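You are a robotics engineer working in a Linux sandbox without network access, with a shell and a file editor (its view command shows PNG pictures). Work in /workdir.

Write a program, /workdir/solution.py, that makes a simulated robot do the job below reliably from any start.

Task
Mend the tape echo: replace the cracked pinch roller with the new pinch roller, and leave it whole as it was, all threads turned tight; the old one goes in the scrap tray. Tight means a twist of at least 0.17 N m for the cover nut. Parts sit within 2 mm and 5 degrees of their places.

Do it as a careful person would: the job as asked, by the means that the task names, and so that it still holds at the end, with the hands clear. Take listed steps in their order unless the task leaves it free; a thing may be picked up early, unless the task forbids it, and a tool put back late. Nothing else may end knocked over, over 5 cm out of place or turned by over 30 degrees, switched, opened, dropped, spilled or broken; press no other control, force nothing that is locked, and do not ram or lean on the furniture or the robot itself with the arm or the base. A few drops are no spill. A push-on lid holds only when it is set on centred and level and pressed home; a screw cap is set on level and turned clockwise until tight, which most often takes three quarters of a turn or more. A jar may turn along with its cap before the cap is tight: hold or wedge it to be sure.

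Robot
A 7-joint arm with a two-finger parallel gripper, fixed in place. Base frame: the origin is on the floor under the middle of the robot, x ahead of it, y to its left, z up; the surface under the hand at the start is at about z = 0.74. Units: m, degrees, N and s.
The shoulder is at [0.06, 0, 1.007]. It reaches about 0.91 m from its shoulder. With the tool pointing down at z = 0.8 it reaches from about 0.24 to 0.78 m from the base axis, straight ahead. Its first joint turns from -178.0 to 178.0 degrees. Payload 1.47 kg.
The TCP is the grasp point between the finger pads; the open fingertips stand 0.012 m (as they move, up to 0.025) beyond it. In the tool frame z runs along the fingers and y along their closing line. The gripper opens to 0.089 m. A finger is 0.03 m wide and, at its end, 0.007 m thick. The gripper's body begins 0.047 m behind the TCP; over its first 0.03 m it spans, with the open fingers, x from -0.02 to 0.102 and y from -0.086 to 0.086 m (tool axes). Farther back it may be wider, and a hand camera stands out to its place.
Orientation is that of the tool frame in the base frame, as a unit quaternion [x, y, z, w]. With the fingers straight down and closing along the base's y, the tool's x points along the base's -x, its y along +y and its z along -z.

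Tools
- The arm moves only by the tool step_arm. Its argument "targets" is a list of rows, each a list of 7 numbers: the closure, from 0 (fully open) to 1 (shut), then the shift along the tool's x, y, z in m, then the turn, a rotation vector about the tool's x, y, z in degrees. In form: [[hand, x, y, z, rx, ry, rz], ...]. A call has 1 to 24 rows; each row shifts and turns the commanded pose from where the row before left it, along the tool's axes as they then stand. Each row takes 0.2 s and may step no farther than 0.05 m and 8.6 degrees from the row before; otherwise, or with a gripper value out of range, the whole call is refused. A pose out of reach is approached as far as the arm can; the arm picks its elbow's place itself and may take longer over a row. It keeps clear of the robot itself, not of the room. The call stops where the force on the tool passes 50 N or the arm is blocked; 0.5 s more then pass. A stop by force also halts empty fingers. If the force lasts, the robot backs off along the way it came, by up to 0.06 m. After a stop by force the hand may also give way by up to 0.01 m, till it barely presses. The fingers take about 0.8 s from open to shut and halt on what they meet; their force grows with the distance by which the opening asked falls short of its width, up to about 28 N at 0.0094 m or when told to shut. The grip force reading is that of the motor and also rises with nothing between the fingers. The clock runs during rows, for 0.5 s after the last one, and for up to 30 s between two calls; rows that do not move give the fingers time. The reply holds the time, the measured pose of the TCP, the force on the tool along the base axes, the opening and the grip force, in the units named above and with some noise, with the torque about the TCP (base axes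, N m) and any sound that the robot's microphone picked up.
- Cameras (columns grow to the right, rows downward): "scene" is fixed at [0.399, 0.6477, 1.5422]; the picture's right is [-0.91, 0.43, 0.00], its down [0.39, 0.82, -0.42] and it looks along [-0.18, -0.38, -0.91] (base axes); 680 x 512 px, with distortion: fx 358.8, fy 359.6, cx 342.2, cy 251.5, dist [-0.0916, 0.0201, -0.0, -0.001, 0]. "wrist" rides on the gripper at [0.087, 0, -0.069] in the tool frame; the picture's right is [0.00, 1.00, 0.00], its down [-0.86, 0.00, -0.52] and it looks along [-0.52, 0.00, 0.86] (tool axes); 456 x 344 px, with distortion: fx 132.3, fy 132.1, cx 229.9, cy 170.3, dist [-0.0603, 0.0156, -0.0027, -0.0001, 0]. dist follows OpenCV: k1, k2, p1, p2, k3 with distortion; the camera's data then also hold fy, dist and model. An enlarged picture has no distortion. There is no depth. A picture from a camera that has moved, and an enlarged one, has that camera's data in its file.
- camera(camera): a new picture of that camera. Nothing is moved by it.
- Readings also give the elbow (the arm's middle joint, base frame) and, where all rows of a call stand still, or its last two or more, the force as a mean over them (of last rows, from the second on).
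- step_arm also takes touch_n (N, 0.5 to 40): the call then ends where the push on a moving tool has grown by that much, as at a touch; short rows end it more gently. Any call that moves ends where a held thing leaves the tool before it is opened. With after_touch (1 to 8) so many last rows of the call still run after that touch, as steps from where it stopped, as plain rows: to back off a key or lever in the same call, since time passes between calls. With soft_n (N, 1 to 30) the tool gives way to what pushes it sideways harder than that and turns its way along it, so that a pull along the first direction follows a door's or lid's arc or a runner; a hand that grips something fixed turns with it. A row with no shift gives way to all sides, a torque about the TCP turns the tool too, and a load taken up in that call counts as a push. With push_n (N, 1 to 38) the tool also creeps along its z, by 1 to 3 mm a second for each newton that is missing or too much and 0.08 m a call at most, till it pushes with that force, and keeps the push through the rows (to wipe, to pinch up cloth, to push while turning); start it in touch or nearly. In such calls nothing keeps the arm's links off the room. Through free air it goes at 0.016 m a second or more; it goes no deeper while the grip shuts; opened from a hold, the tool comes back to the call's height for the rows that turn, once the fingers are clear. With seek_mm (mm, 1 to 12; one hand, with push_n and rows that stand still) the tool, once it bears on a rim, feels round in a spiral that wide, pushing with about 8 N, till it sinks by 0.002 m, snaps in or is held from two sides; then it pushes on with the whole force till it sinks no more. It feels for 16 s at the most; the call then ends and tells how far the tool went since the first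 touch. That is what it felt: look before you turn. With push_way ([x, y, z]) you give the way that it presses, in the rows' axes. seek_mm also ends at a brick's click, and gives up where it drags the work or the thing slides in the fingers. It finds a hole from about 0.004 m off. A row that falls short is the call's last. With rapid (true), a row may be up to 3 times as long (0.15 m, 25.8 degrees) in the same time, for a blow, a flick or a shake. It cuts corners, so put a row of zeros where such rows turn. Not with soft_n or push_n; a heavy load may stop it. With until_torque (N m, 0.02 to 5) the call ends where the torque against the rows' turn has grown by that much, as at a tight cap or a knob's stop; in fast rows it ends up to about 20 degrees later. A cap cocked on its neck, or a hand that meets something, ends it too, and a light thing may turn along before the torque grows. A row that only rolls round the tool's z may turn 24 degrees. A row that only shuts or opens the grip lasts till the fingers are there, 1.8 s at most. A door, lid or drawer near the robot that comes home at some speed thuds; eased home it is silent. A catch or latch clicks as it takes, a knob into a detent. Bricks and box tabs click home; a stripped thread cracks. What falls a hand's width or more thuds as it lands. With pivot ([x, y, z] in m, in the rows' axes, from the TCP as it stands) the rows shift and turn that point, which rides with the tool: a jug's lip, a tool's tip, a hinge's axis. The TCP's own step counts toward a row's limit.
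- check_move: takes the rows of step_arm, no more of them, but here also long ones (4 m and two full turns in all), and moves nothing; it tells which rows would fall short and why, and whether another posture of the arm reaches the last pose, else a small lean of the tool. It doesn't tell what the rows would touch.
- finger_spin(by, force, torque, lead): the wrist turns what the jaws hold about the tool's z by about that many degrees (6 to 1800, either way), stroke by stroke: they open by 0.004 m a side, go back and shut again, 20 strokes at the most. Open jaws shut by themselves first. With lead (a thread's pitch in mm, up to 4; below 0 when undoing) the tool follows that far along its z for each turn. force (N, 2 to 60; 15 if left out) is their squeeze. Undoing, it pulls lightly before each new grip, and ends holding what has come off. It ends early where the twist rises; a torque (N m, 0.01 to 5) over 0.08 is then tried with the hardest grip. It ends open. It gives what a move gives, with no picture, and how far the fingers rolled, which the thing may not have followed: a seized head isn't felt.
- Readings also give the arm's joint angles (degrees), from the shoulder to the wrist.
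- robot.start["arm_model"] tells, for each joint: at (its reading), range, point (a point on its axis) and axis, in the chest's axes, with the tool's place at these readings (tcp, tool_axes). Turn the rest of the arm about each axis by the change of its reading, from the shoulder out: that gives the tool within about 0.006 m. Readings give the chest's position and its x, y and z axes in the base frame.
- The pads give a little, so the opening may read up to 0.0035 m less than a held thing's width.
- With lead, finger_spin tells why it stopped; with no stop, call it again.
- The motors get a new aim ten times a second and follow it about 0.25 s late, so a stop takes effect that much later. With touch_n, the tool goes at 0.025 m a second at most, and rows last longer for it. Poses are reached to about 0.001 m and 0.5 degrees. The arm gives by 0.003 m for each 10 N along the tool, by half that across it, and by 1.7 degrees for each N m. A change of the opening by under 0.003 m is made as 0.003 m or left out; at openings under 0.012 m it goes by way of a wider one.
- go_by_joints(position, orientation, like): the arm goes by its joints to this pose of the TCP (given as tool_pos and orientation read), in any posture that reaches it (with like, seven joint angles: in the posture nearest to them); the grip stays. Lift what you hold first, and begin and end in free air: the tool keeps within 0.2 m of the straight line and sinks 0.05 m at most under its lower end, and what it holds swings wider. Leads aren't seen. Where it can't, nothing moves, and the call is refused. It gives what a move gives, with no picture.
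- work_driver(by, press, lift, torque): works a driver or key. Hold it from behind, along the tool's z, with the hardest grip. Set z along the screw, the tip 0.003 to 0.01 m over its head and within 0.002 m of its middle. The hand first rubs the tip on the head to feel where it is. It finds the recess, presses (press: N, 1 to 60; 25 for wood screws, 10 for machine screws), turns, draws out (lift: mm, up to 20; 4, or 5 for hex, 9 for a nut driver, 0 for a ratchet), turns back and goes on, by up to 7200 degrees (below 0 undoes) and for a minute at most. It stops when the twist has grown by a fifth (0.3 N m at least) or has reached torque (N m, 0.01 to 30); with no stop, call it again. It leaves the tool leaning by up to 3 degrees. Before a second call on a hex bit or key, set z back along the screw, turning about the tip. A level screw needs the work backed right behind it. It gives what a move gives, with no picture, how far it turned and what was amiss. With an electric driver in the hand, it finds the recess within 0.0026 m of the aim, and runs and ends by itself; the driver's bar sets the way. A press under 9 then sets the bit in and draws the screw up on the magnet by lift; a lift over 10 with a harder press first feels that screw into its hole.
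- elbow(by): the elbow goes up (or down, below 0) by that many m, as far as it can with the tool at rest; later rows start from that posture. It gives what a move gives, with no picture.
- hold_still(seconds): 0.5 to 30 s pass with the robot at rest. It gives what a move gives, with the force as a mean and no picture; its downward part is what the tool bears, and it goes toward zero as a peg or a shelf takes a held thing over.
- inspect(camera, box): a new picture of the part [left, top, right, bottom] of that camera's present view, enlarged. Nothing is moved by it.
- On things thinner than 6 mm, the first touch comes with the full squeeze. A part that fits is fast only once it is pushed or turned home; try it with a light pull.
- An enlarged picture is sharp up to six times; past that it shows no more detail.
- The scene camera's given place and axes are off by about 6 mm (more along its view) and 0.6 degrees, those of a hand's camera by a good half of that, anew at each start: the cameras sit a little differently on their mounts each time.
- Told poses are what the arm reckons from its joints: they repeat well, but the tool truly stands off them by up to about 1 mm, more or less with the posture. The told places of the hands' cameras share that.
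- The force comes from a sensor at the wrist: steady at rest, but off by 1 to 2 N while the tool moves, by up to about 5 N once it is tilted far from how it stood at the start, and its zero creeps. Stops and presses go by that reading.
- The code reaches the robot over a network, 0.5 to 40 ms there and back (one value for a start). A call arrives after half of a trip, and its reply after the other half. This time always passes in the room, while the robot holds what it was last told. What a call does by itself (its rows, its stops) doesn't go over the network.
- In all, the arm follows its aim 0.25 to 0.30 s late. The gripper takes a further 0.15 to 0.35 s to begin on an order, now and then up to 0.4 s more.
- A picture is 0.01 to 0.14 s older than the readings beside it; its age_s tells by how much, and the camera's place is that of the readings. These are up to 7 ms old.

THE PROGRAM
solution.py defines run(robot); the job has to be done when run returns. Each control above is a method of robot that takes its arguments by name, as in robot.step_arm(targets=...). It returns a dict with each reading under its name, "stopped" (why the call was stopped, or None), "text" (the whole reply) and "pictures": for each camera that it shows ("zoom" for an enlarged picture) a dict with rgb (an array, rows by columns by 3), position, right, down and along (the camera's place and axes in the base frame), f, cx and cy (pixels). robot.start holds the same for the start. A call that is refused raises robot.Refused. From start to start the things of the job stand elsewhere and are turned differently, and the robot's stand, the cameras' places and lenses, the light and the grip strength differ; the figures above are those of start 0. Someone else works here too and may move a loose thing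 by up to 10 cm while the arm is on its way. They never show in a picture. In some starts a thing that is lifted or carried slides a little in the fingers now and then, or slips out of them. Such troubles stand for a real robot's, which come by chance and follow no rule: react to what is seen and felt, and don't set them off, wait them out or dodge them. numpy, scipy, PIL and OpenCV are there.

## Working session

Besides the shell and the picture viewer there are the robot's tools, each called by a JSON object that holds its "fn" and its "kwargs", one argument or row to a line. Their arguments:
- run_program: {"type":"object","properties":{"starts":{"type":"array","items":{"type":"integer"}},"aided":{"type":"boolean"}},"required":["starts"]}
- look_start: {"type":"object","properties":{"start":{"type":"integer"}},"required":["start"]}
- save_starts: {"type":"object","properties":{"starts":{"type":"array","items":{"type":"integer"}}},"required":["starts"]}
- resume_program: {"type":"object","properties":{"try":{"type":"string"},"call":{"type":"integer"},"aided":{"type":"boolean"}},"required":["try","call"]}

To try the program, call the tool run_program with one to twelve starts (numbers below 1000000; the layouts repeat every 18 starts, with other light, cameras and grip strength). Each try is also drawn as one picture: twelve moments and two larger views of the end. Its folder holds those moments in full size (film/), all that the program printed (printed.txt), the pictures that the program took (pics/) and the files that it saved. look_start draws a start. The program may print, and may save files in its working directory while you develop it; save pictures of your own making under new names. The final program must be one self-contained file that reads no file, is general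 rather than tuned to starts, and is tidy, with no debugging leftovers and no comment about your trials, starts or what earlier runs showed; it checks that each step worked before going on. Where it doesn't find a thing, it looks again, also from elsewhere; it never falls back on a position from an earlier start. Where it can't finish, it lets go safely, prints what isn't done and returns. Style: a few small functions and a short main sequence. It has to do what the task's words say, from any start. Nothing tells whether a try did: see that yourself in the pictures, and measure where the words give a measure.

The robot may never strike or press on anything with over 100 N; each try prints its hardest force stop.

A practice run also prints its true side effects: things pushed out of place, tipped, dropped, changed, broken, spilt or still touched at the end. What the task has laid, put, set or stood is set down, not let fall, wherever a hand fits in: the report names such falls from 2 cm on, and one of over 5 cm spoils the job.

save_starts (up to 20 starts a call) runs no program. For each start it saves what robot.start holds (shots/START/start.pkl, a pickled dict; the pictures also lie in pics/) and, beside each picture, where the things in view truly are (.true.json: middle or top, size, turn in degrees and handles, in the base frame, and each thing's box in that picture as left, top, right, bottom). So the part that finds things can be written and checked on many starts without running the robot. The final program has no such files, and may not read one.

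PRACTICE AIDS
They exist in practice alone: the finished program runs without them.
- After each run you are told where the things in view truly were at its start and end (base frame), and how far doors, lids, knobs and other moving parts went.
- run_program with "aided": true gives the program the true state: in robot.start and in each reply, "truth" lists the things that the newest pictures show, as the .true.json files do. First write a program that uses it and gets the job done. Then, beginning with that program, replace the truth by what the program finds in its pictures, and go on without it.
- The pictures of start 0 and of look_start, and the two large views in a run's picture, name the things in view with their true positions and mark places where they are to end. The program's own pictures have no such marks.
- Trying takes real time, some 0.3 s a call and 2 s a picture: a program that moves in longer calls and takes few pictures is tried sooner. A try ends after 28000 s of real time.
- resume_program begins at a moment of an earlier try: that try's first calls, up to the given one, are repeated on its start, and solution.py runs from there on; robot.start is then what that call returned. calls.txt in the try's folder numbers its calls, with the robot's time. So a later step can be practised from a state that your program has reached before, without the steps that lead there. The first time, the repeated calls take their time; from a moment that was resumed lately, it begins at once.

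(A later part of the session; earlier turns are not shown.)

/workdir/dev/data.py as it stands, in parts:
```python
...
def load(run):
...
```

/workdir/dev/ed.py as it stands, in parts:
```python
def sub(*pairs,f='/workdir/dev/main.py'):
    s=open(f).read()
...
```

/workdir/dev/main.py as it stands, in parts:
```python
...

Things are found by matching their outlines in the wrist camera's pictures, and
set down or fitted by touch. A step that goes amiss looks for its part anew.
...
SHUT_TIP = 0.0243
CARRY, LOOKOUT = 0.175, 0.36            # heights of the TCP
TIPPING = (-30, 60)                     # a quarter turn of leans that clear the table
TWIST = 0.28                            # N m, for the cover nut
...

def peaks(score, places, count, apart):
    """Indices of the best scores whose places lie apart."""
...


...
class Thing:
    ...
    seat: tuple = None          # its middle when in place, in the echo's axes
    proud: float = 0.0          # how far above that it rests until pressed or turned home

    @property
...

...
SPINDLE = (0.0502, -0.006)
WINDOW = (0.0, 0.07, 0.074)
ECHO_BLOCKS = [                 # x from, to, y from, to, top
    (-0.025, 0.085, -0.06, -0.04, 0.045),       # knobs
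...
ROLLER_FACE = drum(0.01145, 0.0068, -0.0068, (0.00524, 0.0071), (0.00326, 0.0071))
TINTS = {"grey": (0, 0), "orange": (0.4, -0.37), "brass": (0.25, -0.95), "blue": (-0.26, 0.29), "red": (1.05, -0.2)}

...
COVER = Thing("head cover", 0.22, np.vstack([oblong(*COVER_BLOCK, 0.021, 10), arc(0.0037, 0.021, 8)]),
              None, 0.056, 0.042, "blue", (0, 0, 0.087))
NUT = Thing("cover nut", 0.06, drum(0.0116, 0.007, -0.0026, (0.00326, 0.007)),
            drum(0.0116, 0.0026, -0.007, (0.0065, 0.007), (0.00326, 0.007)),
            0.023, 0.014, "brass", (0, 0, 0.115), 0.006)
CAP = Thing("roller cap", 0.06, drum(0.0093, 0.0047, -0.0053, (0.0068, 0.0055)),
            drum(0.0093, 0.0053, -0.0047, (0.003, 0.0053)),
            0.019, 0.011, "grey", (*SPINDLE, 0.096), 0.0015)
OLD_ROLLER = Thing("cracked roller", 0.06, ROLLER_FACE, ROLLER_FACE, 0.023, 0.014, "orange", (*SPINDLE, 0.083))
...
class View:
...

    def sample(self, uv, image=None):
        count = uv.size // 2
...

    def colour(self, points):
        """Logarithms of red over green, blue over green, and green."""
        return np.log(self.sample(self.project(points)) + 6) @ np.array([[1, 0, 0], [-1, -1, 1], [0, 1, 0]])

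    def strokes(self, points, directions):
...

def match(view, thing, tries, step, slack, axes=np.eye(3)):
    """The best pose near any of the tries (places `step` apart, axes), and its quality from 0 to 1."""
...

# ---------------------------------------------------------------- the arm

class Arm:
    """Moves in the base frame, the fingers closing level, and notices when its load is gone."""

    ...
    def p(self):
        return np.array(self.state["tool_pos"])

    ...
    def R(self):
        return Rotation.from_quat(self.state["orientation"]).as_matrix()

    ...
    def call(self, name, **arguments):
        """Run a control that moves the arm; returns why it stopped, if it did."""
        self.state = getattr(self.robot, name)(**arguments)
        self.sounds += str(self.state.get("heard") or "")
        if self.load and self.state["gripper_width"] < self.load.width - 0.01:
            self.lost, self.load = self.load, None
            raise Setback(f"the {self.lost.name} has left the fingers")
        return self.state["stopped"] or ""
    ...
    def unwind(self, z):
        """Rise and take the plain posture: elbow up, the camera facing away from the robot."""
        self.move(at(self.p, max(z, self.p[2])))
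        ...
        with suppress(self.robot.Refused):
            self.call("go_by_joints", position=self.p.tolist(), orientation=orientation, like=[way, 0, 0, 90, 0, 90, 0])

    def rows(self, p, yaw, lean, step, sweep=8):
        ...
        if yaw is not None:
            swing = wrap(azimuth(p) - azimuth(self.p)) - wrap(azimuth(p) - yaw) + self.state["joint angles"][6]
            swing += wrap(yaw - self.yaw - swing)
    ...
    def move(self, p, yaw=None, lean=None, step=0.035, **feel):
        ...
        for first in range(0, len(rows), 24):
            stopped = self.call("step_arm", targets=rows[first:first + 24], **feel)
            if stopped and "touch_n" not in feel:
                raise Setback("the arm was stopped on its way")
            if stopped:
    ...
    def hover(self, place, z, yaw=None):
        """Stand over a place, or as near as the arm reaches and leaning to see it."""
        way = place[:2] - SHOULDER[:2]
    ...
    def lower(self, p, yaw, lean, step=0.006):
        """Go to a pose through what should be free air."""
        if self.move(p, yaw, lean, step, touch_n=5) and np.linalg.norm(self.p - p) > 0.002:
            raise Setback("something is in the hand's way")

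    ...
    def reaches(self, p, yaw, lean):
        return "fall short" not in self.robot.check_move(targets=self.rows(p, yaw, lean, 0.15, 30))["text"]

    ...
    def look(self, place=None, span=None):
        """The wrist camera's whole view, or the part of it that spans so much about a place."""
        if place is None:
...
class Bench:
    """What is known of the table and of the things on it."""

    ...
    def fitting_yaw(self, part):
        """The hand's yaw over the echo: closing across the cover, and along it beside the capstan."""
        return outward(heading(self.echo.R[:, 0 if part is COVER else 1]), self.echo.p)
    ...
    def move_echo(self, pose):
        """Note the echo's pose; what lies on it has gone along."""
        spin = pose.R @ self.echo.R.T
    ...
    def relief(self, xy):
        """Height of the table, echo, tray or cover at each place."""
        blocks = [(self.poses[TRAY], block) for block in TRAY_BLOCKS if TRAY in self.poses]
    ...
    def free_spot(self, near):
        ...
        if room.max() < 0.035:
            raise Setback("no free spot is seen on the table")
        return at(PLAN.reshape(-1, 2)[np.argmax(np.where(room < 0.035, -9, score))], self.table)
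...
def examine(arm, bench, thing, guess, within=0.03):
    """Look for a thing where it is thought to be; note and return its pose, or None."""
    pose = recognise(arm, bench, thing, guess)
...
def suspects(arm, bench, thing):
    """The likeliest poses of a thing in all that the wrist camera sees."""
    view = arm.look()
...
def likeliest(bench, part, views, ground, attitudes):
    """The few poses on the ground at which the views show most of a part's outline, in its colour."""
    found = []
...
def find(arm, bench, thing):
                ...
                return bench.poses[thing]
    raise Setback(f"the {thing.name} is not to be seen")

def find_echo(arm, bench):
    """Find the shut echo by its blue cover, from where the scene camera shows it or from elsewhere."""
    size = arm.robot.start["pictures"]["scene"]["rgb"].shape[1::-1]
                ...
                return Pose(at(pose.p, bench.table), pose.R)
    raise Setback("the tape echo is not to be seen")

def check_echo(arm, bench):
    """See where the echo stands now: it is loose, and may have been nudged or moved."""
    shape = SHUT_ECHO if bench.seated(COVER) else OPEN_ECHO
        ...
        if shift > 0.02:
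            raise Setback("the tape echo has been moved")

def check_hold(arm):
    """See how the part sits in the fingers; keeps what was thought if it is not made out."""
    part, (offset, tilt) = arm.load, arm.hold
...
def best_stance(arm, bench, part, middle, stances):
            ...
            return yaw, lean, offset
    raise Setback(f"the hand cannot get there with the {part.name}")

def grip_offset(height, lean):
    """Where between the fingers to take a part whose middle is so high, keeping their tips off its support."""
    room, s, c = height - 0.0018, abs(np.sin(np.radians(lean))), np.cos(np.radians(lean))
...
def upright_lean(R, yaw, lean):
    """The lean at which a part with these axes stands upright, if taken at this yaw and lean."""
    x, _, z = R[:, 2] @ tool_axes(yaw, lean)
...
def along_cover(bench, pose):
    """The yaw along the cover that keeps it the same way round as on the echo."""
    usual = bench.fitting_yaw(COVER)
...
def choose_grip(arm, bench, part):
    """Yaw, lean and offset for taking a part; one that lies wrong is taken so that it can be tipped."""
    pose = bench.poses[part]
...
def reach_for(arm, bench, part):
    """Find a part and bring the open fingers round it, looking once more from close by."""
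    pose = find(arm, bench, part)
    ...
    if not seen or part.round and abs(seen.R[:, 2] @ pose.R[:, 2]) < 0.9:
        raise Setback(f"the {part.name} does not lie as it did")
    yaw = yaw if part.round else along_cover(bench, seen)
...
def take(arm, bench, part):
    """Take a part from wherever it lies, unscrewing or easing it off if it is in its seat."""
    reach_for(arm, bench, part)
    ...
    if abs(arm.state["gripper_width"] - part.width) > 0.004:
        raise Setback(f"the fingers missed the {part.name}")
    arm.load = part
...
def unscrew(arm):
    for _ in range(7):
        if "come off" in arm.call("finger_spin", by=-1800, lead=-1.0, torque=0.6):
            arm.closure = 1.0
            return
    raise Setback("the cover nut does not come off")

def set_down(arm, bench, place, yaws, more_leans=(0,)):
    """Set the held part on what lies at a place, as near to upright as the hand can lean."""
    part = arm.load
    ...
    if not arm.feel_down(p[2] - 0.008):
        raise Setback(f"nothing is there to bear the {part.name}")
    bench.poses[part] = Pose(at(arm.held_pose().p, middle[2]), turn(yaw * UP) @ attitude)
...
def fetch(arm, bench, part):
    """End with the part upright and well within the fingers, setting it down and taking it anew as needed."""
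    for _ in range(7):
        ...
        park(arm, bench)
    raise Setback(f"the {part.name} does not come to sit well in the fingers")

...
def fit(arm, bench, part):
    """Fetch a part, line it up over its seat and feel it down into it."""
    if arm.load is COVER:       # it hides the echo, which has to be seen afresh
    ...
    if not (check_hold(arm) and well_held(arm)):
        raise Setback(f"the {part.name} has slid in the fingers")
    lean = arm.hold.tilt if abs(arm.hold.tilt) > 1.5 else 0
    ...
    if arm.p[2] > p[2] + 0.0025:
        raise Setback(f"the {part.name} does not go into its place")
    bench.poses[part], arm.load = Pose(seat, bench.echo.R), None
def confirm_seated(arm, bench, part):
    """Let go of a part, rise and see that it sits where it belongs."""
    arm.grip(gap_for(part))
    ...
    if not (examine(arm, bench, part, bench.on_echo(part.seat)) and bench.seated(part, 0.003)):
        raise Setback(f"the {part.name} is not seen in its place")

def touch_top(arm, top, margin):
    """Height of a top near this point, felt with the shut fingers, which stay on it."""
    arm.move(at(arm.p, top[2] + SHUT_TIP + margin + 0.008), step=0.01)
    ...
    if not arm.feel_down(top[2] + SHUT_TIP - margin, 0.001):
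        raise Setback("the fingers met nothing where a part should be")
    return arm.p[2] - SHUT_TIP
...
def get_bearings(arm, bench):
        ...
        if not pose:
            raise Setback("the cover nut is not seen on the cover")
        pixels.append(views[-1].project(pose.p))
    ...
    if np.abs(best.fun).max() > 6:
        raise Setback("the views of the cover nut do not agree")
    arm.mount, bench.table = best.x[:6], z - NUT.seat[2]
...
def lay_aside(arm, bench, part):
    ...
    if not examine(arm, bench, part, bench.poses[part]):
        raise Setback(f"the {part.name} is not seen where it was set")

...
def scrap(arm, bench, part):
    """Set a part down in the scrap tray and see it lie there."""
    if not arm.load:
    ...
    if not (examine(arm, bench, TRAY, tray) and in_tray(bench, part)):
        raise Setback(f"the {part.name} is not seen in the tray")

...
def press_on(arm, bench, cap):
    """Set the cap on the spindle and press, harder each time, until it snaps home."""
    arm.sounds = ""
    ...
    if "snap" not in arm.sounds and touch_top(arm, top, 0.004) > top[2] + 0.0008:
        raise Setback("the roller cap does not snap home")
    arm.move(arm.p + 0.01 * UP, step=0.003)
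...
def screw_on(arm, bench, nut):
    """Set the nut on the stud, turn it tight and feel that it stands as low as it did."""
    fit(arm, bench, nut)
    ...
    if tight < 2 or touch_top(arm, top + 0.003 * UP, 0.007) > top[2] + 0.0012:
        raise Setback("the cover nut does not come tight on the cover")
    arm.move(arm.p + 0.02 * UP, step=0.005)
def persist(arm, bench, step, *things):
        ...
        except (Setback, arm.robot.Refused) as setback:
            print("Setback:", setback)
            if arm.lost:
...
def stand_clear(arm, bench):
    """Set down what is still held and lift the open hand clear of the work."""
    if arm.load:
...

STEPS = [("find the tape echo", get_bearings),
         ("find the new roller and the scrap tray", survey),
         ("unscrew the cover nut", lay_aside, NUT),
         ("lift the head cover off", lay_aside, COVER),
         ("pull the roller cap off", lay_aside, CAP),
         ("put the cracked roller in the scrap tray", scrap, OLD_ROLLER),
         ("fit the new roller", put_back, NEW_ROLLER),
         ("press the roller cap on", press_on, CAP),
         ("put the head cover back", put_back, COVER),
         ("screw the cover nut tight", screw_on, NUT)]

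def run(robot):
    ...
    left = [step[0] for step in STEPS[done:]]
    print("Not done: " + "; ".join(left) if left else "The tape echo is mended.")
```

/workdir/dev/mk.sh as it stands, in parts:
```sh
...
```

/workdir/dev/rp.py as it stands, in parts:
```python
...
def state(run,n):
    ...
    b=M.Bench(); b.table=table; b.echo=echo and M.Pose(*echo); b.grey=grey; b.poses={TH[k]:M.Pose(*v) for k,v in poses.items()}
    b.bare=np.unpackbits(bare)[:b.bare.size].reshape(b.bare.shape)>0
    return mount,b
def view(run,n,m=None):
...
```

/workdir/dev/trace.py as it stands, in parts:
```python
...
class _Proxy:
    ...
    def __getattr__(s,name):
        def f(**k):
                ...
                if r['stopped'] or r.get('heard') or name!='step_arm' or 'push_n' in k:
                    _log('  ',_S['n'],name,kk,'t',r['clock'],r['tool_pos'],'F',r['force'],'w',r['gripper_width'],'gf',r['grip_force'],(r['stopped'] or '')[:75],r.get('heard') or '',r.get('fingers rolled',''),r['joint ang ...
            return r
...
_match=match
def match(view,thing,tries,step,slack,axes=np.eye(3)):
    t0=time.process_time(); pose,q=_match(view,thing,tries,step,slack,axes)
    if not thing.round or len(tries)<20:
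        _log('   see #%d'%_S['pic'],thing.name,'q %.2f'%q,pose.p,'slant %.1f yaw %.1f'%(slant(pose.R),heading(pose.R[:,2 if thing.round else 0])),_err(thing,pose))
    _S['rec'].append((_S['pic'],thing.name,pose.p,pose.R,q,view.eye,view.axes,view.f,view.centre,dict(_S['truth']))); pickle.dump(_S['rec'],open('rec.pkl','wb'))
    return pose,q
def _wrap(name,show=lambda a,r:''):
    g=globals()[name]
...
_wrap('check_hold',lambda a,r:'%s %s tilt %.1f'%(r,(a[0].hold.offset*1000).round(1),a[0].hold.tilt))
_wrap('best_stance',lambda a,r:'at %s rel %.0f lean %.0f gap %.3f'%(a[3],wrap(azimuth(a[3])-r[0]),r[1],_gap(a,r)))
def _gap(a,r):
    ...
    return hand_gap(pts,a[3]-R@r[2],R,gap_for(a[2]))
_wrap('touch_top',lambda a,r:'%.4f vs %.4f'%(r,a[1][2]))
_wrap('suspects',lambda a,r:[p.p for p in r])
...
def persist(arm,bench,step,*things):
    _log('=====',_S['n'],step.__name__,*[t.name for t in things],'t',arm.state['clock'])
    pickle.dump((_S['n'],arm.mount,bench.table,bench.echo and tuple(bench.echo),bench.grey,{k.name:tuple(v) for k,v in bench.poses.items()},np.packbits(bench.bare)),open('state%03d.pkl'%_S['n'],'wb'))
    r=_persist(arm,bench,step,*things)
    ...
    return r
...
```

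View /workdir/dev/a.png

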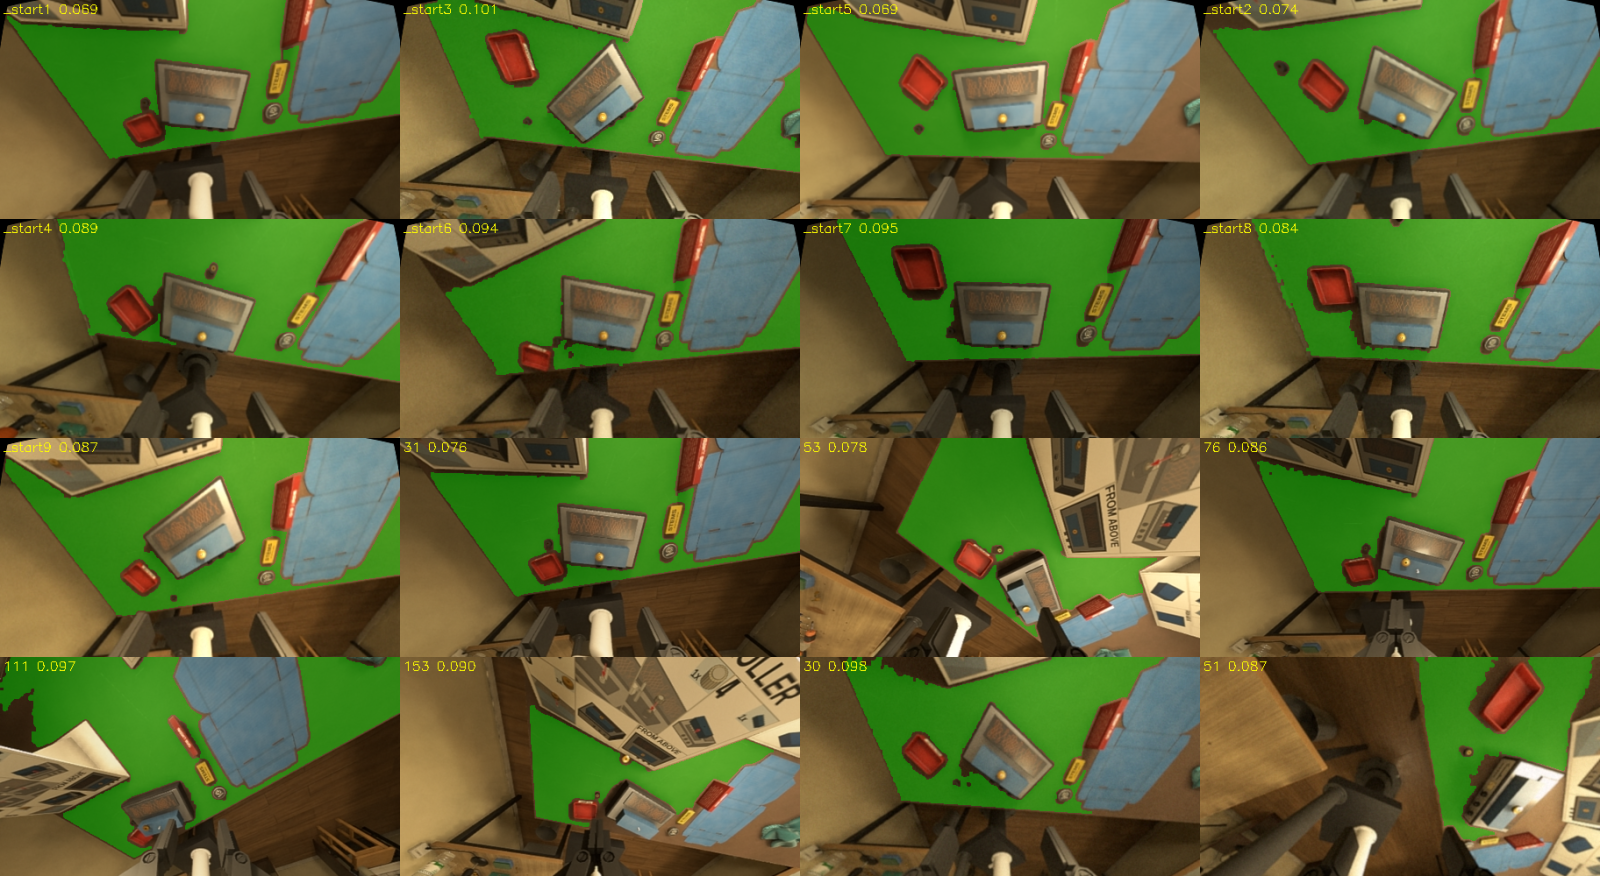

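```bash
cd /workdir/dev && cp main.py main_v1.py && cat > /tmp/new_tail.py <<'EOF'
# ---------------------------------------------------------------- the arm

class Arm:
    """Moves in the base frame, the fingers closing level, and notices when its load is gone."""

    def __init__(self, robot):
        self.robot, self.state = robot, robot.start
        self.closure, self.load, self.hold, self.mount = 0.0, None, None, np.zeros(6)
        self.sounds, self.lost = "", None
        self.lens = robot.start["pictures"]["wrist"]
        view = View(self.lens, self.mount)
        self.eye, self.sight = (view.eye - self.p) @ self.R, view.axes @ self.R

    @property
    def p(self):
        return np.array(self.state["tool_pos"])

    @property
    def R(self):
        return Rotation.from_quat(self.state["orientation"]).as_matrix()

    @property
    def yaw(self):
        return heading(self.R[:, 1]) + 90

    @property
    def lean(self):
        return np.degrees(np.arctan2(self.R[2, 0], -self.R[2, 2]))

    @property
    def opening(self):
        return self.state["gripper_width"]

    def call(self, name, **arguments):
        """Run a control that moves the arm; returns why it stopped, if it did."""
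        self.state = getattr(self.robot, name)(**arguments)
        self.sounds += str(self.state.get("heard") or "")
        if self.load and self.opening < self.load.width - 0.01:
            self.lost, self.load = self.load, None
            raise Setback(f"the {self.lost.name} has left the fingers")
        return self.state["stopped"] or ""

    def held_pose(self):
        return Pose(self.p + self.R @ self.hold.offset, self.R @ tool_axes(0, self.hold.tilt).T)

    def unwind(self, z):
        """Rise and take the plain posture: elbow up, the camera facing away from the robot."""
        self.move(at(self.p, max(z, self.p[2])))
        way = float(azimuth(self.p))
        orientation = Rotation.from_matrix(tool_axes(way, 0)).as_quat().tolist()
        with suppress(self.robot.Refused):
            self.call("go_by_joints", position=self.p.tolist(), orientation=orientation, like=[way, 0, 0, 90, 0, 90, 0])

    def course(self, p, yaw, lean, step, sweep=8):
        """Poses from here straight to a goal, turning the way round that keeps the last joint in its range."""
        swing = 0.0
        if yaw is not None:
            swing = wrap(azimuth(p) - azimuth(self.p)) - wrap(azimuth(p) - yaw) + self.state["joint angles"][6]
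            swing += wrap(yaw - self.yaw - swing)
        tip = 0.0 if lean is None else lean - self.lean
        count = int(max(np.linalg.norm(p - self.p) / step, np.hypot(swing, tip) / sweep)) + 1
        return [Pose(self.p + k * (p - self.p), tool_axes(self.yaw + k * swing, self.lean + k * tip))
                for k in np.arange(1, count + 1) / count]

    def rows(self, course):
        return [[self.closure, *((b.p - a.p) @ a.R).tolist(),
                 *Rotation.from_matrix(a.R.T @ b.R).as_rotvec(degrees=True).tolist()]
                for a, b in zip([Pose(self.p, self.R)] + course, course)]

    def still(self, count):
        return [[self.closure, 0, 0, 0, 0, 0, 0]] * count

    def follow(self, course, **feel):
        """Go along a course and come to rest; returns whether a touch ended the move."""
        rows = self.rows(course) + self.still(0 if feel else 2)
        for first in range(0, len(rows), 24):
            stopped = self.call("step_arm", targets=rows[first:first + 24], **feel)
            if stopped and "touch_n" not in feel:
                raise Setback("the arm was stopped on its way")
            if stopped:
                return True
        return False

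    def move(self, p, yaw=None, lean=None, step=0.02, **feel):
        return self.follow(self.course(p, yaw, lean, step), **feel)

    def lower(self, p, yaw, lean, step=0.006, within=0.002):
        """Go to a pose through what should be free air."""
        if self.move(p, yaw, lean, step, touch_n=5) and np.linalg.norm(self.p - p) > within:
            raise Setback("something is in the hand's way")

    def settle(self, p, yaw, lean):
        for _ in range(3):
            if np.linalg.norm((self.p - p)[:2]) > 0.0003:
                self.move(p, yaw, lean)

    def feel_down(self, z, step=0.002):
        return self.move(at(self.p, z), step=step, touch_n=2.5)

    def reaches(self, p, yaw, lean):
        return "fall short" not in self.robot.check_move(targets=self.rows(self.course(p, yaw, lean, 0.15, 30)))["text"]

    def grip(self, opening):
        self.load, self.closure = None, 1 - opening / FULL_OPENING
        self.call("step_arm", targets=self.still(1))

    def enlarge(self, middle, zoom):
        """A part of the wrist camera's view, its place reckoned from that of the TCP."""
        size = np.array(self.lens["rgb"].shape[1::-1])
        half = size / 2 / np.clip(zoom, 1, 6)
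        middle = np.clip(np.multiply(middle, size), half, size - half)
        box = np.rint([*(middle - half), *(middle + half)]).astype(int).tolist()
        picture = self.robot.inspect(camera="wrist", box=box)["pictures"]["zoom"]
        position = self.p + self.sight @ self.eye @ [picture[k] for k in ("right", "down", "along")]
        return View(dict(picture, position=position), self.mount)

    def look(self, place=None, span=None):
        """The wrist camera's whole view, or the part of it that spans so much about a place."""
        if place is None:
            return self.enlarge((0.5, 0.5), 1)
        v, size = self.sight @ ((place - self.p) @ self.R - self.eye), self.lens["rgb"].shape[1::-1]
        ray, f = v[:2] / max(v[2], 0.01), self.lens["f"]
        middle = (self.lens["cx"], self.lens["cy"]) + f * ray / (1 - self.lens["dist"][0] * min(ray @ ray, 1.5))
        return self.enlarge(middle / size, size[1] * v[2] / (f * span * np.sqrt(1 + ray @ ray)))


def slab(x0, x1, half, z):
    x, y = np.meshgrid(np.linspace(x0, x1, int((x1 - x0) / 0.01) + 2), np.linspace(-half, half, int(half / 0.005) + 2))
    return at(np.stack([x.ravel(), y.ravel()], -1), z)


def hand_shape(opening):
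    """Points on the fronts of the fingertips, fingers, knuckles, body, camera and wrist, in the tool's axes."""
    return [slab(-0.015, 0.015, opening / 2 + 0.008, FINGERTIP), slab(-0.016, 0.016, opening / 2 + 0.016, 0.0),
            slab(-0.019, 0.019, opening / 2 + 0.042, -0.018), slab(-0.04, 0.04, 0.07, -0.047),
            slab(0.04, 0.11, 0.03, -0.047), np.vstack([slab(-0.07, 0.07, 0.07, z) for z in (-0.14, -0.2, -0.26)])]


# ---------------------------------------------------------------- the bench

class Bench:
    """What is known of the table and of the things on it."""

    def __init__(self):
        self.table, self.echo, self.grey = 0.74, None, None
        self.poses, self.missing = {}, {}       # things as last seen; where those not seen were last
        self.failures = []                      # place and yaw of each grip that came to nothing
        self.bound = np.full(PLAN.shape[:2], TALLEST)

    def on_echo(self, point):
        return Pose(self.echo.p + self.echo.R @ point, self.echo.R)

    def fitting_yaw(self, part):
        """The hand's yaw over the echo: closing across the cover, and along it beside the capstan."""
        return outward(heading(self.echo.R[:, 0 if part is COVER else 1]), self.echo.p)

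    def seated(self, part):
        pose = self.poses.get(part)
        off = pose and np.abs(pose.p - self.on_echo(part.seat).p)
        return pose and np.hypot(*off[:2]) < 0.003 and off[2] < 0.005 + part.proud and slant(pose.R) < 8

    def lose(self, thing, place):
        self.poses.pop(thing, None)
        self.missing[thing] = place

    def move_echo(self, pose):
        """Note the echo's pose; what lies on it has gone along."""
        spin = pose.R @ self.echo.R.T
        for thing, (p, R) in self.poses.items():
            if p[2] > self.table + 0.06:
                self.poses[thing] = Pose(pose.p + spin @ (p - self.echo.p), spin @ R)
        self.echo = pose

    def relief(self, xy, but=None):
        """Height of the table, echo, tray or cover at each place."""
        blocks = [(self.poses[TRAY], block) for block in TRAY_BLOCKS if TRAY in self.poses]
        blocks += [(self.echo, block) for block in ECHO_BLOCKS]
        if COVER in self.poses and but is not COVER:
            blocks.append((self.poses[COVER], (*COVER_BLOCK, COVER.height / 2)))
        z = np.full(xy.shape[:-1], self.table)
        for (p, R), (x0, x1, y0, y1, top) in blocks:
            x, y = np.moveaxis((xy[..., :2] - p[:2]) @ R[:2, :2], -1, 0)
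            inside = (x > x0) & (x < x1) & (y > y0) & (y < y1)
            z[inside] = (p[2] + top + x * R[2, 0] + y * R[2, 1])[inside]
        return z

    def map_table(self, view):
        """Nothing stands so high at a place that it would hide bare table that the view shows."""
        round_echo = np.vstack([oblong(-0.12 - d, 0.12 + d, -0.05 - d, 0.11 + d, 0, 25) for d in (0.02, 0.035, 0.05)])
        bare = view.expanse(SHUT_ECHO.placed(*self.echo, None, round_echo)[0])
        for height in np.arange(0, TALLEST, 0.01):
            uv = view.project(at(PLAN, self.table + height))
            clear = view.shows(uv) & bare[view.pixel(uv)]
            self.bound[clear] = np.minimum(self.bound[clear], height)

    def tabletop(self):
        return hull((self.bound == 0) | (self.relief(PLAN) > self.table))

    def heights(self, but=None):
        """How high things stand, or may stand, at each cell of the plan."""
        z, top = self.relief(PLAN, but), self.tabletop()
        known = self.relief(PLAN) > self.table
        for part, (p, _) in self.poses.items():
            spot = np.linalg.norm(PLAN - p[:2], axis=-1) < 0.014
            known |= spot
            if part.round and part is not but:
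                z[spot] = np.maximum(z[spot], p[2] + 0.012)
        aisle = hull(top | (np.linalg.norm(PLAN, axis=-1) < 0.1)) & (depth(top) < 0.01)
        return np.where(aisle | (depth(~known) < 0.016), z, self.table + self.bound)

    def free_spot(self, near):
        """A place on the table with room all round it, far from the edge and within easy reach."""
        inside = depth(self.tabletop())
        room = np.minimum(depth(self.heights() == self.table), inside)
        strain = np.maximum(np.abs(np.linalg.norm(PLAN - SHOULDER[:2], axis=-1) - 0.47) - 0.1, 0)
        score = (np.minimum(room, 0.08) + 0.3 * np.minimum(inside, 0.12)
                 - 0.15 * np.linalg.norm(PLAN - near[:2], axis=-1) - 0.5 * strain)
        if room.max() < 0.035:
            raise Setback("no free spot is seen on the table")
        return at(PLAN.reshape(-1, 2)[np.argmax(np.where(room < 0.035, -9, score))], self.table)

    def failed(self, place, yaw=None):
        """How many grips have come to nothing at a place, or there with about this yaw."""
        return sum(np.linalg.norm(p - place) < 0.02 and (yaw is None or abs(wrap(yaw - tried)) < 45)
                   for p, tried in self.failures)

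    def doubt(self, thing, place):
        """What speaks against a thing being at a place: clutter, other parts, failed grips, the distance."""
        doubt = 0.1 * self.failed(place)
        doubt += 0.3 * any(np.linalg.norm(place - p) < 0.012 for other, (p, _) in self.poses.items() if other.round)
        if thing in self.missing:
            doubt += 0.4 * np.linalg.norm((place - self.missing[thing])[:2])
            doubt += 0.15 * (thing.round and self.bound[cell(place)] > 0.015 and self.relief(place) == self.table)
        return doubt

    def has_tint(self, view, thing, pose):
        if thing.round:
            patch = np.vstack([arc(0.37 * thing.width, 0.45 * thing.height, 16), arc(thing.width / 2, 0, 6, 60)])
        else:
            patch = thing.top * [0.7, 0.7, 1, 1, 1, 1]
        tint = np.median(view.colour(thing.placed(*pose, view.eye, patch)[0]), 0)[:2] - self.grey
        return thing.tint == min(TINTS, key=lambda name: np.linalg.norm(tint - TINTS[name]))


# ---------------------------------------------------------------- getting about

def glide(arm, bench, p, yaw=None, lean=0):
    """Go to a pose, or to as near above it as is clear. A load is kept low, so that it cannot fall far."""
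    shape = hand_shape(arm.opening)
    if arm.load:
        half = (COVER_BLOCK[1] if arm.load is COVER else arm.load.width / 2, arm.load.width / 2)
        underside = slab(-half[0], half[0], half[1], -arm.load.height / 2)
        shape.append(arm.hold.offset + underside @ tool_axes(0, arm.hold.tilt))
    ground = widened(np.maximum(bench.heights(), bench.table + TRAY_BLOCKS[0][4]), CLEARANCE) + CLEARANCE
    course = [Pose(arm.p, arm.R)] + arm.course(at(p, arm.p[2]), yaw, lean, 0.015 if arm.load else 0.03)
    z = np.array([arm.p[2] + (ground[cell(points)] - points[:, 2]).max()
                  for points in (here + np.vstack(shape) @ R.T for here, R in course)])
    end = max(z[-1], p[2])
    z[0], z[-1] = max(z[0], arm.p[2]), end
    z = (z - 0.02 * np.abs(np.arange(len(z))[:, None] - np.arange(len(z)))).max(1).clip(0 if arm.load else p[2])
    if z[0] > arm.p[2] + 0.002:
        arm.move(at(arm.p, z[0]))
    arm.follow([Pose(at(here, height), R) for (here, R), height in zip(course[1:], z[1:])])
    if z[-1] > end + 0.002:
        arm.move(at(p, end), yaw, lean)


def hover(arm, bench, place, height, yaw=None):
    """Stand over a place, or as near as the arm reaches and leaning to see it."""
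    way, z = place[:2] - SHOULDER[:2], bench.table + height
    far, limit = np.linalg.norm(way), np.sqrt(WRIST_REACH ** 2 - (z + WRIST - SHOULDER[2]) ** 2)
    glide(arm, bench, at(SHOULDER[:2] + unit(way) * np.clip(far, 0.3, limit), z),
          azimuth(place) if yaw is None else yaw, np.clip(150 * (far - limit - 0.03), 0, 25))


# ---------------------------------------------------------------- finding

def sight(view, thing, guess, rise=0.0004, reach=None):
    """The pose of a thing near a guess, however it lies there, and the quality of the match."""
    if not thing.round:
        step = (reach or 0.015) / 5 if (reach or 0) < 0.03 else 0.006
        yaws = range(-180, 180, 4) if thing is SHUT_ECHO else range(-88, 90, 4)
        tries = [(guess.p + square(reach or 0.015, step), turn((heading(guess.R[:, 0]) + yaw) * UP)) for yaw in yaws]
        tip = 1.0 if thing is COVER else 0.0
        return match(view, thing, tries, step, np.array([0.005, 0.005, rise, tip, tip, 3]))

    def best(attitudes, tip):
        base = guess.p - thing.rest(guess.R) * UP + square(reach or 0.009, 0.0015)
        tries = [(base + thing.rest(R) * UP, R) for R in attitudes]
        return match(view, thing, tries, 0.0015, np.array([0.005, 0.005, rise, tip, tip, 8]))

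    attitudes = [R for R in ATTITUDES if thing.top is not thing.under or R[2, 2] > -0.1]
    resting = best([R for R in attitudes if round(slant(R)) % 90 == 0], 0.5)
    leaning = best(attitudes, 8)
    return leaning if leaning[1] > resting[1] + 0.1 else resting


def recognise(view, bench, thing, guess, rise=0.0004):
    """The pose of a thing near a guess and how well it stands out there; None if shape or colour are wrong."""
    pose, quality = sight(view, thing, guess, max(rise, 0.003 * (thing is COVER)))
    if quality < LIKENESS or not bench.has_tint(view, thing, pose):
        return None
    points, directions = thing.placed(*pose, view.eye)
    pattern = [view.contrast(pose.p + scale * (points - pose.p), directions, 1.5) for scale in (0.65, 0.8, 1.3, 1.5)]
    return pose, quality - np.mean(pattern)


def examine(arm, bench, thing, guess, within=0.03):
    """Look for a thing where it is thought to be; note and return its pose, or None."""
    pose, _ = recognise(arm.look(guess.p, thing.span), bench, thing, guess) or (None, 0)
    if pose and np.linalg.norm(pose.p - guess.p) < within:
        bench.poses[thing] = pose
        return pose
    return None


def suspects(arm, bench, thing):
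    """The likeliest poses of a thing in all that the wrist camera sees."""
    view = arm.look()
    bench.map_table(view)
    if not thing.round:
        heights = (0.02,) if thing is TRAY else (0.11, COVER.height)
        return [Pose(at(p, bench.table + z - (z if thing is TRAY else thing.height / 2)), R)
                for z in heights for p, R in marked(view, MARKS[thing], bench.table + z)]
    ground = arm.p + square(0.45, 0.0025)
    ground = at(ground, bench.relief(ground))[depth(~bench.tabletop())[cell(ground)] < 0.02]
    tiles = [arm.enlarge((u, v), 2.8) for v in (0.16, 0.45) for u in (0.2, 0.5, 0.8)]
    attitudes = [lying(0, [0])] + [lying(90, range(0, 180, 36))] * (thing in bench.missing)
    return [pose for some in attitudes for pose in likeliest(bench, thing, tiles, ground, some)]


def likeliest(bench, part, views, ground, attitudes):
    """The few poses on the ground at which the views show most of a part's outline, in its colour."""
    found = []
    for view in views:
        base = ground[view.shows(view.project(ground))]
        for R in attitudes if len(base) else []:
            places = base + part.rest(R) * UP
            score = view.contrast(*part.placed(places, R, view.eye), 1.3)
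            poses = [(score[i], Pose(places[i], R)) for i in peaks(score, places, 8, 0.015)]
            found += [(score - bench.doubt(part, pose.p), pose) for score, pose in poses
                      if bench.has_tint(view, part, pose)]
    if not found:
        return []
    score, poses = zip(*found)
    return [poses[i] for i in peaks(np.array(score), np.array([pose.p for pose in poses]), 4, 0.02)]


def pin_down(arm, bench, thing, pose):
    """Look at a thing from two sides; the pose where the lines of sight meet, or None if they do not."""
    across, eyes = [], []
    for swing in (-50, 50):
        hover(arm, bench, pose.p, OVERLOOK, azimuth(pose.p) + swing)
        view = arm.look(pose.p, thing.span + 0.02)
        seen = recognise(view, bench, thing, pose, 0.004 * (thing is not TRAY))
        if not seen:
            return None
        pose, ray = seen[0], unit(seen[0].p - view.eye)
        across.append(np.eye(3) - np.outer(ray, ray))
        eyes.append(across[-1] @ view.eye)
    p, miss = np.linalg.lstsq(np.vstack(across), np.concatenate(eyes), rcond=None)[:2]
    level = bench.table if thing is TRAY else bench.relief(p) + thing.rest(pose.R)
    if miss.sum() > 0.002 ** 2 or p[2] < bench.table - 0.005:
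        return None
    bench.map_table(arm.look())
    return Pose(at(p, level) if abs(p[2] - level) < 0.003 or thing is TRAY else p, pose.R)


def search(arm, bench, thing):
    """Search for a thing from above where it was last, and then from all round the echo."""
    around = [bench.on_echo((x, y, 0)).p for x, y in ((0, 0), (-0.25, 0), (0, 0.2), (0.25, 0), (0, -0.15))]
    for place in ([bench.missing[thing]] if thing in bench.missing else []) + around:
        hover(arm, bench, place, LOOKOUT)
        seen = [recognise(arm.look(guess.p, thing.span), bench, thing, guess) for guess in suspects(arm, bench, thing)]
        rated = [(merit - bench.doubt(thing, pose.p), pose) for pose, merit in filter(None, seen)]
        for merit, pose in sorted(rated, key=lambda entry: -entry[0])[:2]:
            pose = merit > 0.2 and pin_down(arm, bench, thing, pose)
            if pose:
                return pose
    raise Setback(f"the {thing.name} is not to be seen")


def find(arm, bench, thing):
    """The pose of a thing, seen afresh where it was last or else searched for."""
    if thing in bench.poses:
        last = bench.poses[thing].p
        on_echo = last[2] > bench.table + 0.06
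        hover(arm, bench, last, OVERLOOK, bench.fitting_yaw(thing) if on_echo else None)
        if on_echo:
            check_echo(arm, bench)
        if examine(arm, bench, thing, bench.poses[thing]):
            return bench.poses[thing]
        bench.lose(thing, last)
    bench.poses[thing] = search(arm, bench, thing)
    return bench.poses[thing]


def find_echo(arm, bench):
    """Find the shut echo by its blue cover, from where the scene camera shows it or from elsewhere."""
    size = arm.robot.start["pictures"]["scene"]["rgb"].shape[1::-1]
    scene = View(arm.robot.inspect(camera="scene", box=[0, 0, *size])["pictures"]["zoom"], np.zeros(6))
    top = bench.table + NUT.seat[2]
    places = [pose.p for pose in marked(scene, COVER_MARK, top)[:1]]
    for place in places + [SHOULDER + turn(way * UP) @ (0.5, 0, 0) for way in (20, 65, -25, 45, 0, -65)]:
        hover(arm, bench, place, LOOKOUT)
        for p, R in marked(arm.look(), COVER_MARK, top):
            hover(arm, bench, p, LOOKOUT)
            pose, quality = sight(arm.look(p, 0.3), SHUT_ECHO, Pose(at(p, bench.table), R), 0.01, 0.02)
            if quality > LIKENESS:
                return Pose(at(pose.p, bench.table), pose.R)
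    raise Setback("the tape echo is not to be seen")


def check_echo(arm, bench):
    """See where the echo stands now: it is loose, and may have been nudged or moved."""
    shape = SHUT_ECHO if bench.seated(COVER) else OPEN_ECHO
    middle = bench.on_echo((0, 0.02, 0.07)).p
    pose, quality = sight(arm.look(middle, shape.span), shape, bench.echo)
    if quality < LIKENESS:
        stance = arm.p, arm.yaw
        hover(arm, bench, middle, LOOKOUT)
        pose, quality = sight(arm.look(middle, 0.5), shape, bench.echo, reach=0.12)
        glide(arm, bench, *stance)
    if quality > LIKENESS:
        shift = np.linalg.norm(pose.p - bench.echo.p)
        bench.move_echo(Pose(at(pose.p, bench.table), pose.R))
        if shift > 0.02:
            raise Setback("the tape echo has been moved")


def check_hold(arm):
    """See how the part sits in the fingers; keeps what was thought if it is not made out."""
    part, (offset, tilt) = arm.load, arm.hold
    view = arm.look(arm.p + arm.R @ offset, 0.07 if part.round else 0.16)

    def best(reach, slides, tips, slack):
        places = offset + square(reach, 0.001)
        places = places[np.abs(places[:, 1]) < 0.0025]
        tries = [(arm.p + (places + slide * UP) @ arm.R.T, arm.R @ tool_axes(0, tilt + tip).T)
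                 for slide in slides for tip in tips]
        return match(view, part, tries, 0.001, np.array(slack), arm.R)

    kept = best(0.002, [0], [0], [0.002, 0.001, 0.0003, 0.5, 1.5, 0.5])
    slid = best(0.008, [0, 0.004, 0.008], [0, -8, 8, -16, 16, -28, 28, -40, 40], [0.004, 0.001, 0.002, 0.5, 5, 0.5])
    pose, quality = slid if slid[1] > kept[1] + 0.1 else kept
    if quality > 0.35:
        x, _, z = pose.R[:, 2] @ arm.R
        arm.hold = Hold((pose.p - arm.p) @ arm.R, np.degrees(np.arctan2(x, -z)))
    return quality > 0.35


# ---------------------------------------------------------------- handling

def gap_for(part):
    return part.width + (0.016 if part.round else 0.019)


def best_stance(arm, bench, part, middle, stances):
    """Of the stances (yaw, lean, offset of the part, merit), the least hemmed in that the arm reaches."""
    heights, shape, rated = bench.heights(part), hand_shape(gap_for(part)), []
    grounds = [(widened(heights, margin), cost) for margin, cost in CROWDING]
    for yaw, lean, offset, merit in stances:
        R = tool_axes(yaw, lean)
        p, twist = middle - R @ offset, abs(wrap(yaw - azimuth(middle)))
        if twist < 152 and np.linalg.norm(p - WRIST * R[:, 2] - SHOULDER) < WRIST_REACH + 0.02:
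            crowding = sum(cost * (points[:, 2] < ground[cell(points)] - 0.002).any()
                           for points in (p + piece @ R.T for piece in shape) for ground, cost in grounds)
            rated.append((merit - crowding - 30 * bench.failed(middle, yaw) - twist / 100, p, yaw, lean, offset))
    for _, p, yaw, lean, offset in sorted(rated, key=lambda stance: -stance[0])[:25]:
        if arm.reaches(p, yaw, lean) and arm.reaches(p + 0.06 * UP, yaw, lean):
            return yaw, lean, offset
    raise Setback(f"the hand cannot get there with the {part.name}")


def grip_offset(height, lean):
    """Where between the fingers to take a part whose middle is so high, keeping their tips off its support."""
    room, s, c = height - 0.0018, abs(np.sin(np.radians(lean))), np.cos(np.radians(lean))
    inset = np.clip((room - 0.0034 * c) / max(s, 1e-3), 0.003, HALF_FINGER) if lean else HALF_FINGER
    return np.array([np.sign(lean) * (inset - HALF_FINGER), 0, max(0.02, FINGERTIP - (room - inset * s) / c)])


def upright_lean(R, yaw, lean):
    """The lean at which a part with these axes stands upright, if taken at this yaw and lean."""
    x, _, z = R[:, 2] @ tool_axes(yaw, lean)
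    return np.degrees(np.arctan2(x, -z))


def along_cover(bench, pose):
    """The yaw along the cover that keeps it the same way round as on the echo."""
    usual = bench.fitting_yaw(COVER)
    return usual + wrap(2 * (heading(pose.R[:, 0]) - usual)) / 2


def choose_grip(arm, bench, part):
    """Yaw, lean and offset for taking a part; one that lies wrong is taken so that it can be tipped."""
    pose = bench.poses[part]
    if not part.round or bench.seated(part):
        yaw = bench.fitting_yaw(part) if part.round else along_cover(bench, pose)
        return yaw, 0, grip_offset(part.height / 2, 0)
    yaws = range(0, 360, 10) if abs(slant(pose.R) - 90) > 75 else heading(pose.R[:, 2]) + np.array([0, 180])
    stances = []
    for yaw in yaws:
        leans = {0: 0, 12: -16, 24: -18, 36: -20}
        for lean in TIPPING if slant(pose.R) > 60 and part is not OLD_ROLLER else ():
            if slant(pose.R) > 160 and lean > 0 or -40 < upright_lean(pose.R, yaw, lean) < 70:
                leans[lean] = 15
        stances += [(yaw, lean, grip_offset(part.rest(pose.R), lean), merit) for lean, merit in leans.items()]
        stances += [(yaw, 0, grip_offset(part.rest(pose.R), 0) + (x, 0, 0), -20) for x in (-0.01, 0.01)]
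    return best_stance(arm, bench, part, pose.p, stances)


def reach_for(arm, bench, part):
    """Find a part and bring the open fingers round it, looking once more from close by."""
    pose = find(arm, bench, part)
    yaw, lean, offset = choose_grip(arm, bench, part)
    bench.failures.append((pose.p, yaw))
    near = pose.p - tool_axes(yaw, lean) @ (offset + (0, 0, 0.04))
    arm.grip(gap_for(part))
    glide(arm, bench, near, yaw, lean)
    arm.lower(near, yaw, lean)
    seen = examine(arm, bench, part, pose, 0.008)
    if not seen or part.round and abs(seen.R[:, 2] @ pose.R[:, 2]) < 0.8:
        raise Setback(f"the {part.name} does not lie as it did")
    yaw = yaw if part.round else along_cover(bench, seen)
    R = tool_axes(yaw, lean)
    arm.lower(seen.p - R @ (offset + (0, 0, 0.014)), yaw, lean)
    arm.lower(seen.p - R @ offset, yaw, lean, 0.003, 0.006)
    arm.hold = Hold((seen.p - arm.p) @ R * (1, 0, 1), upright_lean(seen.R, yaw, lean))


def take(arm, bench, part):
    """Take a part from wherever it lies, unscrewing or easing it off if it is in its seat."""
    reach_for(arm, bench, part)
    seated = bench.seated(part)
    if seated and part is NUT:
        unscrew(arm)
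    else:
        arm.grip(0)
    if abs(arm.opening - part.width) > 0.004:
        raise Setback(f"the fingers missed the {part.name}")
    bench.failures.pop()
    arm.load = part
    arm.move(arm.p + 0.012 * UP, step=0.001 if seated else 0.003, **({"soft_n": 2} if seated and part is CAP else {}))
    del bench.poses[part]


def unscrew(arm):
    for _ in range(7):
        if "come off" in arm.call("finger_spin", by=-1800, lead=-1.0, torque=0.6):
            arm.closure = 1.0
            return
    raise Setback("the cover nut does not come off")


def set_down(arm, bench, place, yaws, more_leans=(0,)):
    """Set the held part on what lies at a place, as near to upright as the hand can lean."""
    part, (offset, tilt) = arm.load, arm.hold
    flat = next(lean for lean in wrap(tilt + np.array([0, 90, -90, 180])) if -38 < lean < 68)
    attitude = tool_axes(0, flat) @ tool_axes(0, tilt).T
    middle = place + part.rest(attitude) * UP
    stances = [(yaw, flat + more, offset, -more / 2) for yaw in yaws for more in more_leans]
    yaw, lean, _ = best_stance(arm, bench, part, middle, stances) if len(stances) > 1 else stances[0][:3]
    R = tool_axes(yaw, lean)
    glide(arm, bench, middle - R @ offset, yaw, lean)
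    check_hold(arm)
    p = middle - R @ arm.hold.offset
    p[2] = max(p[2], place[2] + FINGERTIP * abs(R[2, 2]) + HALF_FINGER * abs(R[2, 0]))
    arm.lower(p + 0.01 * UP, yaw, lean)
    if not arm.feel_down(p[2] - 0.008):
        raise Setback(f"nothing is there to bear the {part.name}")
    bench.poses[part] = Pose(at(arm.held_pose().p, middle[2]), turn(yaw * UP) @ attitude)
    arm.grip(gap_for(part))
    arm.move(arm.p + 0.03 * UP, step=0.01)


def park(arm, bench, on_perch):
    """Set the held part down on its perch on the echo, or on a free spot of the table."""
    if arm.load is COVER:
        set_down(arm, bench, bench.on_echo(COVER.perch).p, [bench.fitting_yaw(COVER)])
    else:
        set_down(arm, bench, bench.on_echo(arm.load.perch).p if on_perch else bench.free_spot(arm.p), range(0, 360, 10))


def well_held(arm):
    (x, _, z), tilt = arm.hold
    return abs(tilt) < 9 and abs(x) < 0.008 and z < FINGERTIP + 0.002


def fetch(arm, bench, part):
    """End with the part upright and well within the fingers, setting it down and taking it anew as needed."""
    for _ in range(7):
        if not arm.load:
            take(arm, bench, part)
        if check_hold(arm) and well_held(arm):
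            return
        park(arm, bench, False)
    raise Setback(f"the {part.name} does not come to sit well in the fingers")


def fit(arm, bench, part):
    """Fetch a part, line it up over its seat and feel it down into it."""
    if arm.load is COVER:       # it hides the echo, which has to be seen afresh
        park(arm, bench, True)
    fetch(arm, bench, part)
    glide(arm, bench, at(bench.on_echo(part.seat).p, bench.table + 0.145), bench.fitting_yaw(part))
    if part is not COVER:
        check_echo(arm, bench)
    seat, yaw = bench.on_echo(part.seat).p + part.proud * UP, bench.fitting_yaw(part)
    if not (check_hold(arm) and well_held(arm)):
        raise Setback(f"the {part.name} has slid in the fingers")
    lean = arm.hold.tilt if abs(arm.hold.tilt) > 1.5 else 0
    p = seat - tool_axes(yaw, lean) @ arm.hold.offset
    arm.settle(at(p, arm.p[2]), yaw, lean)
    arm.lower(p + 0.026 * UP, yaw, lean)
    arm.settle(p + 0.025 * UP, yaw, lean)
    arm.feel_down(p[2] - 0.004)
    if arm.p[2] > p[2] + 0.0025:
        arm.call("step_arm", targets=arm.still(4), push_n=6, seek_mm=3)
        arm.feel_down(p[2] - 0.004)
    if arm.p[2] > p[2] + 0.0025:
        raise Setback(f"the {part.name} does not go into its place")
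    bench.poses[part], arm.load = Pose(seat, bench.echo.R), None


def confirm_seated(arm, bench, part):
    """Let go of a part, rise and see that it sits where it belongs."""
    arm.grip(gap_for(part))
    arm.move(arm.p + 0.02 * UP, step=0.005)
    arm.move(at(arm.p, bench.table + OVERLOOK))
    if not (examine(arm, bench, part, bench.on_echo(part.seat)) and bench.seated(part)):
        raise Setback(f"the {part.name} is not seen in its place")


def touch_top(arm, top, margin):
    """Height of a top near this point, felt with the shut fingers, which stay on it."""
    arm.move(at(arm.p, top[2] + SHUT_TIP + margin + 0.008), step=0.01)
    arm.grip(0)
    arm.lower(top + (SHUT_TIP + margin) * UP, None, 0)
    if not arm.feel_down(top[2] + SHUT_TIP - margin, 0.001):
        raise Setback("the fingers met nothing where a part should be")
    return arm.p[2] - SHUT_TIP


# ---------------------------------------------------------------- the steps

def get_bearings(arm, bench):
    """Find the echo and see from three sides what stands round it."""
    arm.grip(FULL_OPENING)
    arm.unwind(bench.table + LOOKOUT)
    bench.echo = find_echo(arm, bench)
    for x in (0.2, -0.2, 0):
        hover(arm, bench, bench.on_echo((x, 0.04, 0)).p, LOOKOUT)
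        bench.map_table(arm.look())
    view = arm.look(bench.on_echo(COVER.perch).p, 0.3)
    margins = np.vstack([line((x, -0.02, 0.0655), (x, 0.1, 0.0655), 20) for x in (-0.108, 0.108)])
    pose, quality = sight(view, SHUT_ECHO, bench.echo, 0.01)
    if quality < LIKENESS:
        raise Setback("the tape echo is no longer seen where it stood")
    bench.grey = np.median(view.colour(SHUT_ECHO.placed(*pose, None, margins)[0]), 0)[:2]


def calibrate(arm, bench):
    """Find the error of the wrist camera's mount and the table's height, by looking at the nut and touching it."""
    bench.poses = {COVER: bench.on_echo(COVER.seat)}
    nut, way = bench.on_echo(NUT.seat), azimuth(bench.echo.p)
    views, pixels = [], []
    for height, aside, swing in ((0.27, 0, 0), (OVERLOOK, 0, -80), (OVERLOOK, 0.05, 0), (OVERLOOK, 0, 80), (OVERLOOK, 0, 0)):
        hover(arm, bench, nut.p + turn(way * UP) @ (-aside, aside, 0), height, way + swing)
        views.append(arm.look(nut.p, 0.08))
        pose, quality = sight(views[-1], NUT, nut, 0.01, 0.018)
        if quality < LIKENESS:
            get_bearings(arm, bench)
            raise Setback("the cover nut is not seen on the cover")
        pixels.append(views[-1].project(pose.p))

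    def misfit(x, z):
        errors = [view.remount(x[:6]).project(at(x[6:], z)) - pixel for view, pixel in zip(views, pixels)]
        return np.concatenate(errors + [x[:3] / 0.004, x[3:6] / 0.25])

    first = least_squares(misfit, [*arm.mount, *nut.p[:2]], x_scale="jac", args=(nut.p[2],))
    z = touch_top(arm, at(first.x[6:], nut.p[2] + NUT.height / 2), 0.012) - NUT.height / 2
    best = least_squares(misfit, first.x, x_scale="jac", args=(z,))
    if np.abs(best.fun).max() > 6:
        raise Setback("the views of the cover nut do not agree")
    arm.mount, bench.table = best.x[:6], z - NUT.seat[2]
    bench.echo = Pose(at(best.x[6:], bench.table), bench.echo.R)
    bench.poses = {part: bench.on_echo(part.seat) for part in (NUT, COVER, CAP, OLD_ROLLER)}
    arm.move(arm.p + 0.03 * UP, step=0.01)
    arm.grip(FULL_OPENING)


def lay_aside(arm, bench, part):
    """Take a part off and see it lie on its perch; a small one that has come to lie on the table may stay there."""
    if not arm.load:
        if part.round and not bench.seated(part) and find(arm, bench, part).p[2] < bench.table + 0.03:
            return
        take(arm, bench, part)
    check_hold(arm)
    park(arm, bench, abs(arm.hold.tilt) < 12)
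    if not examine(arm, bench, part, bench.poses[part]):
        raise Setback(f"the {part.name} is not seen where it was set")


def in_tray(bench, part):
    tray, pose = bench.poses[TRAY], bench.poses[part]
    return (np.abs((pose.p - tray.p) @ tray.R) < (0.042, 0.035, 0.02)).all()


def scrap(arm, bench, part):
    """Set a part down in the scrap tray and see it lie there."""
    tray = find(arm, bench, TRAY)
    if not arm.load:
        take(arm, bench, part)
    check_hold(arm)
    set_down(arm, bench, at(tray.p, bench.table + TRAY_BLOCKS[1][4]), range(0, 360, 10), (0, 12, 24))
    find(arm, bench, part)
    if not (examine(arm, bench, TRAY, tray) and in_tray(bench, part)):
        raise Setback(f"the {part.name} is not seen in the tray")


def put_back(arm, bench, part):
    fit(arm, bench, part)
    confirm_seated(arm, bench, part)


def press_on(arm, bench, cap):
    """Set the cap on the spindle and press, harder each time, until it snaps home."""
    arm.sounds = ""
    fit(arm, bench, cap)
    top = at(arm.held_pose().p, bench.table + cap.seat[2] + cap.height / 2)
    arm.grip(gap_for(cap))
    touch_top(arm, top + cap.proud * UP, 0.006)
    for force in (14, 20, 26, 32, 38):
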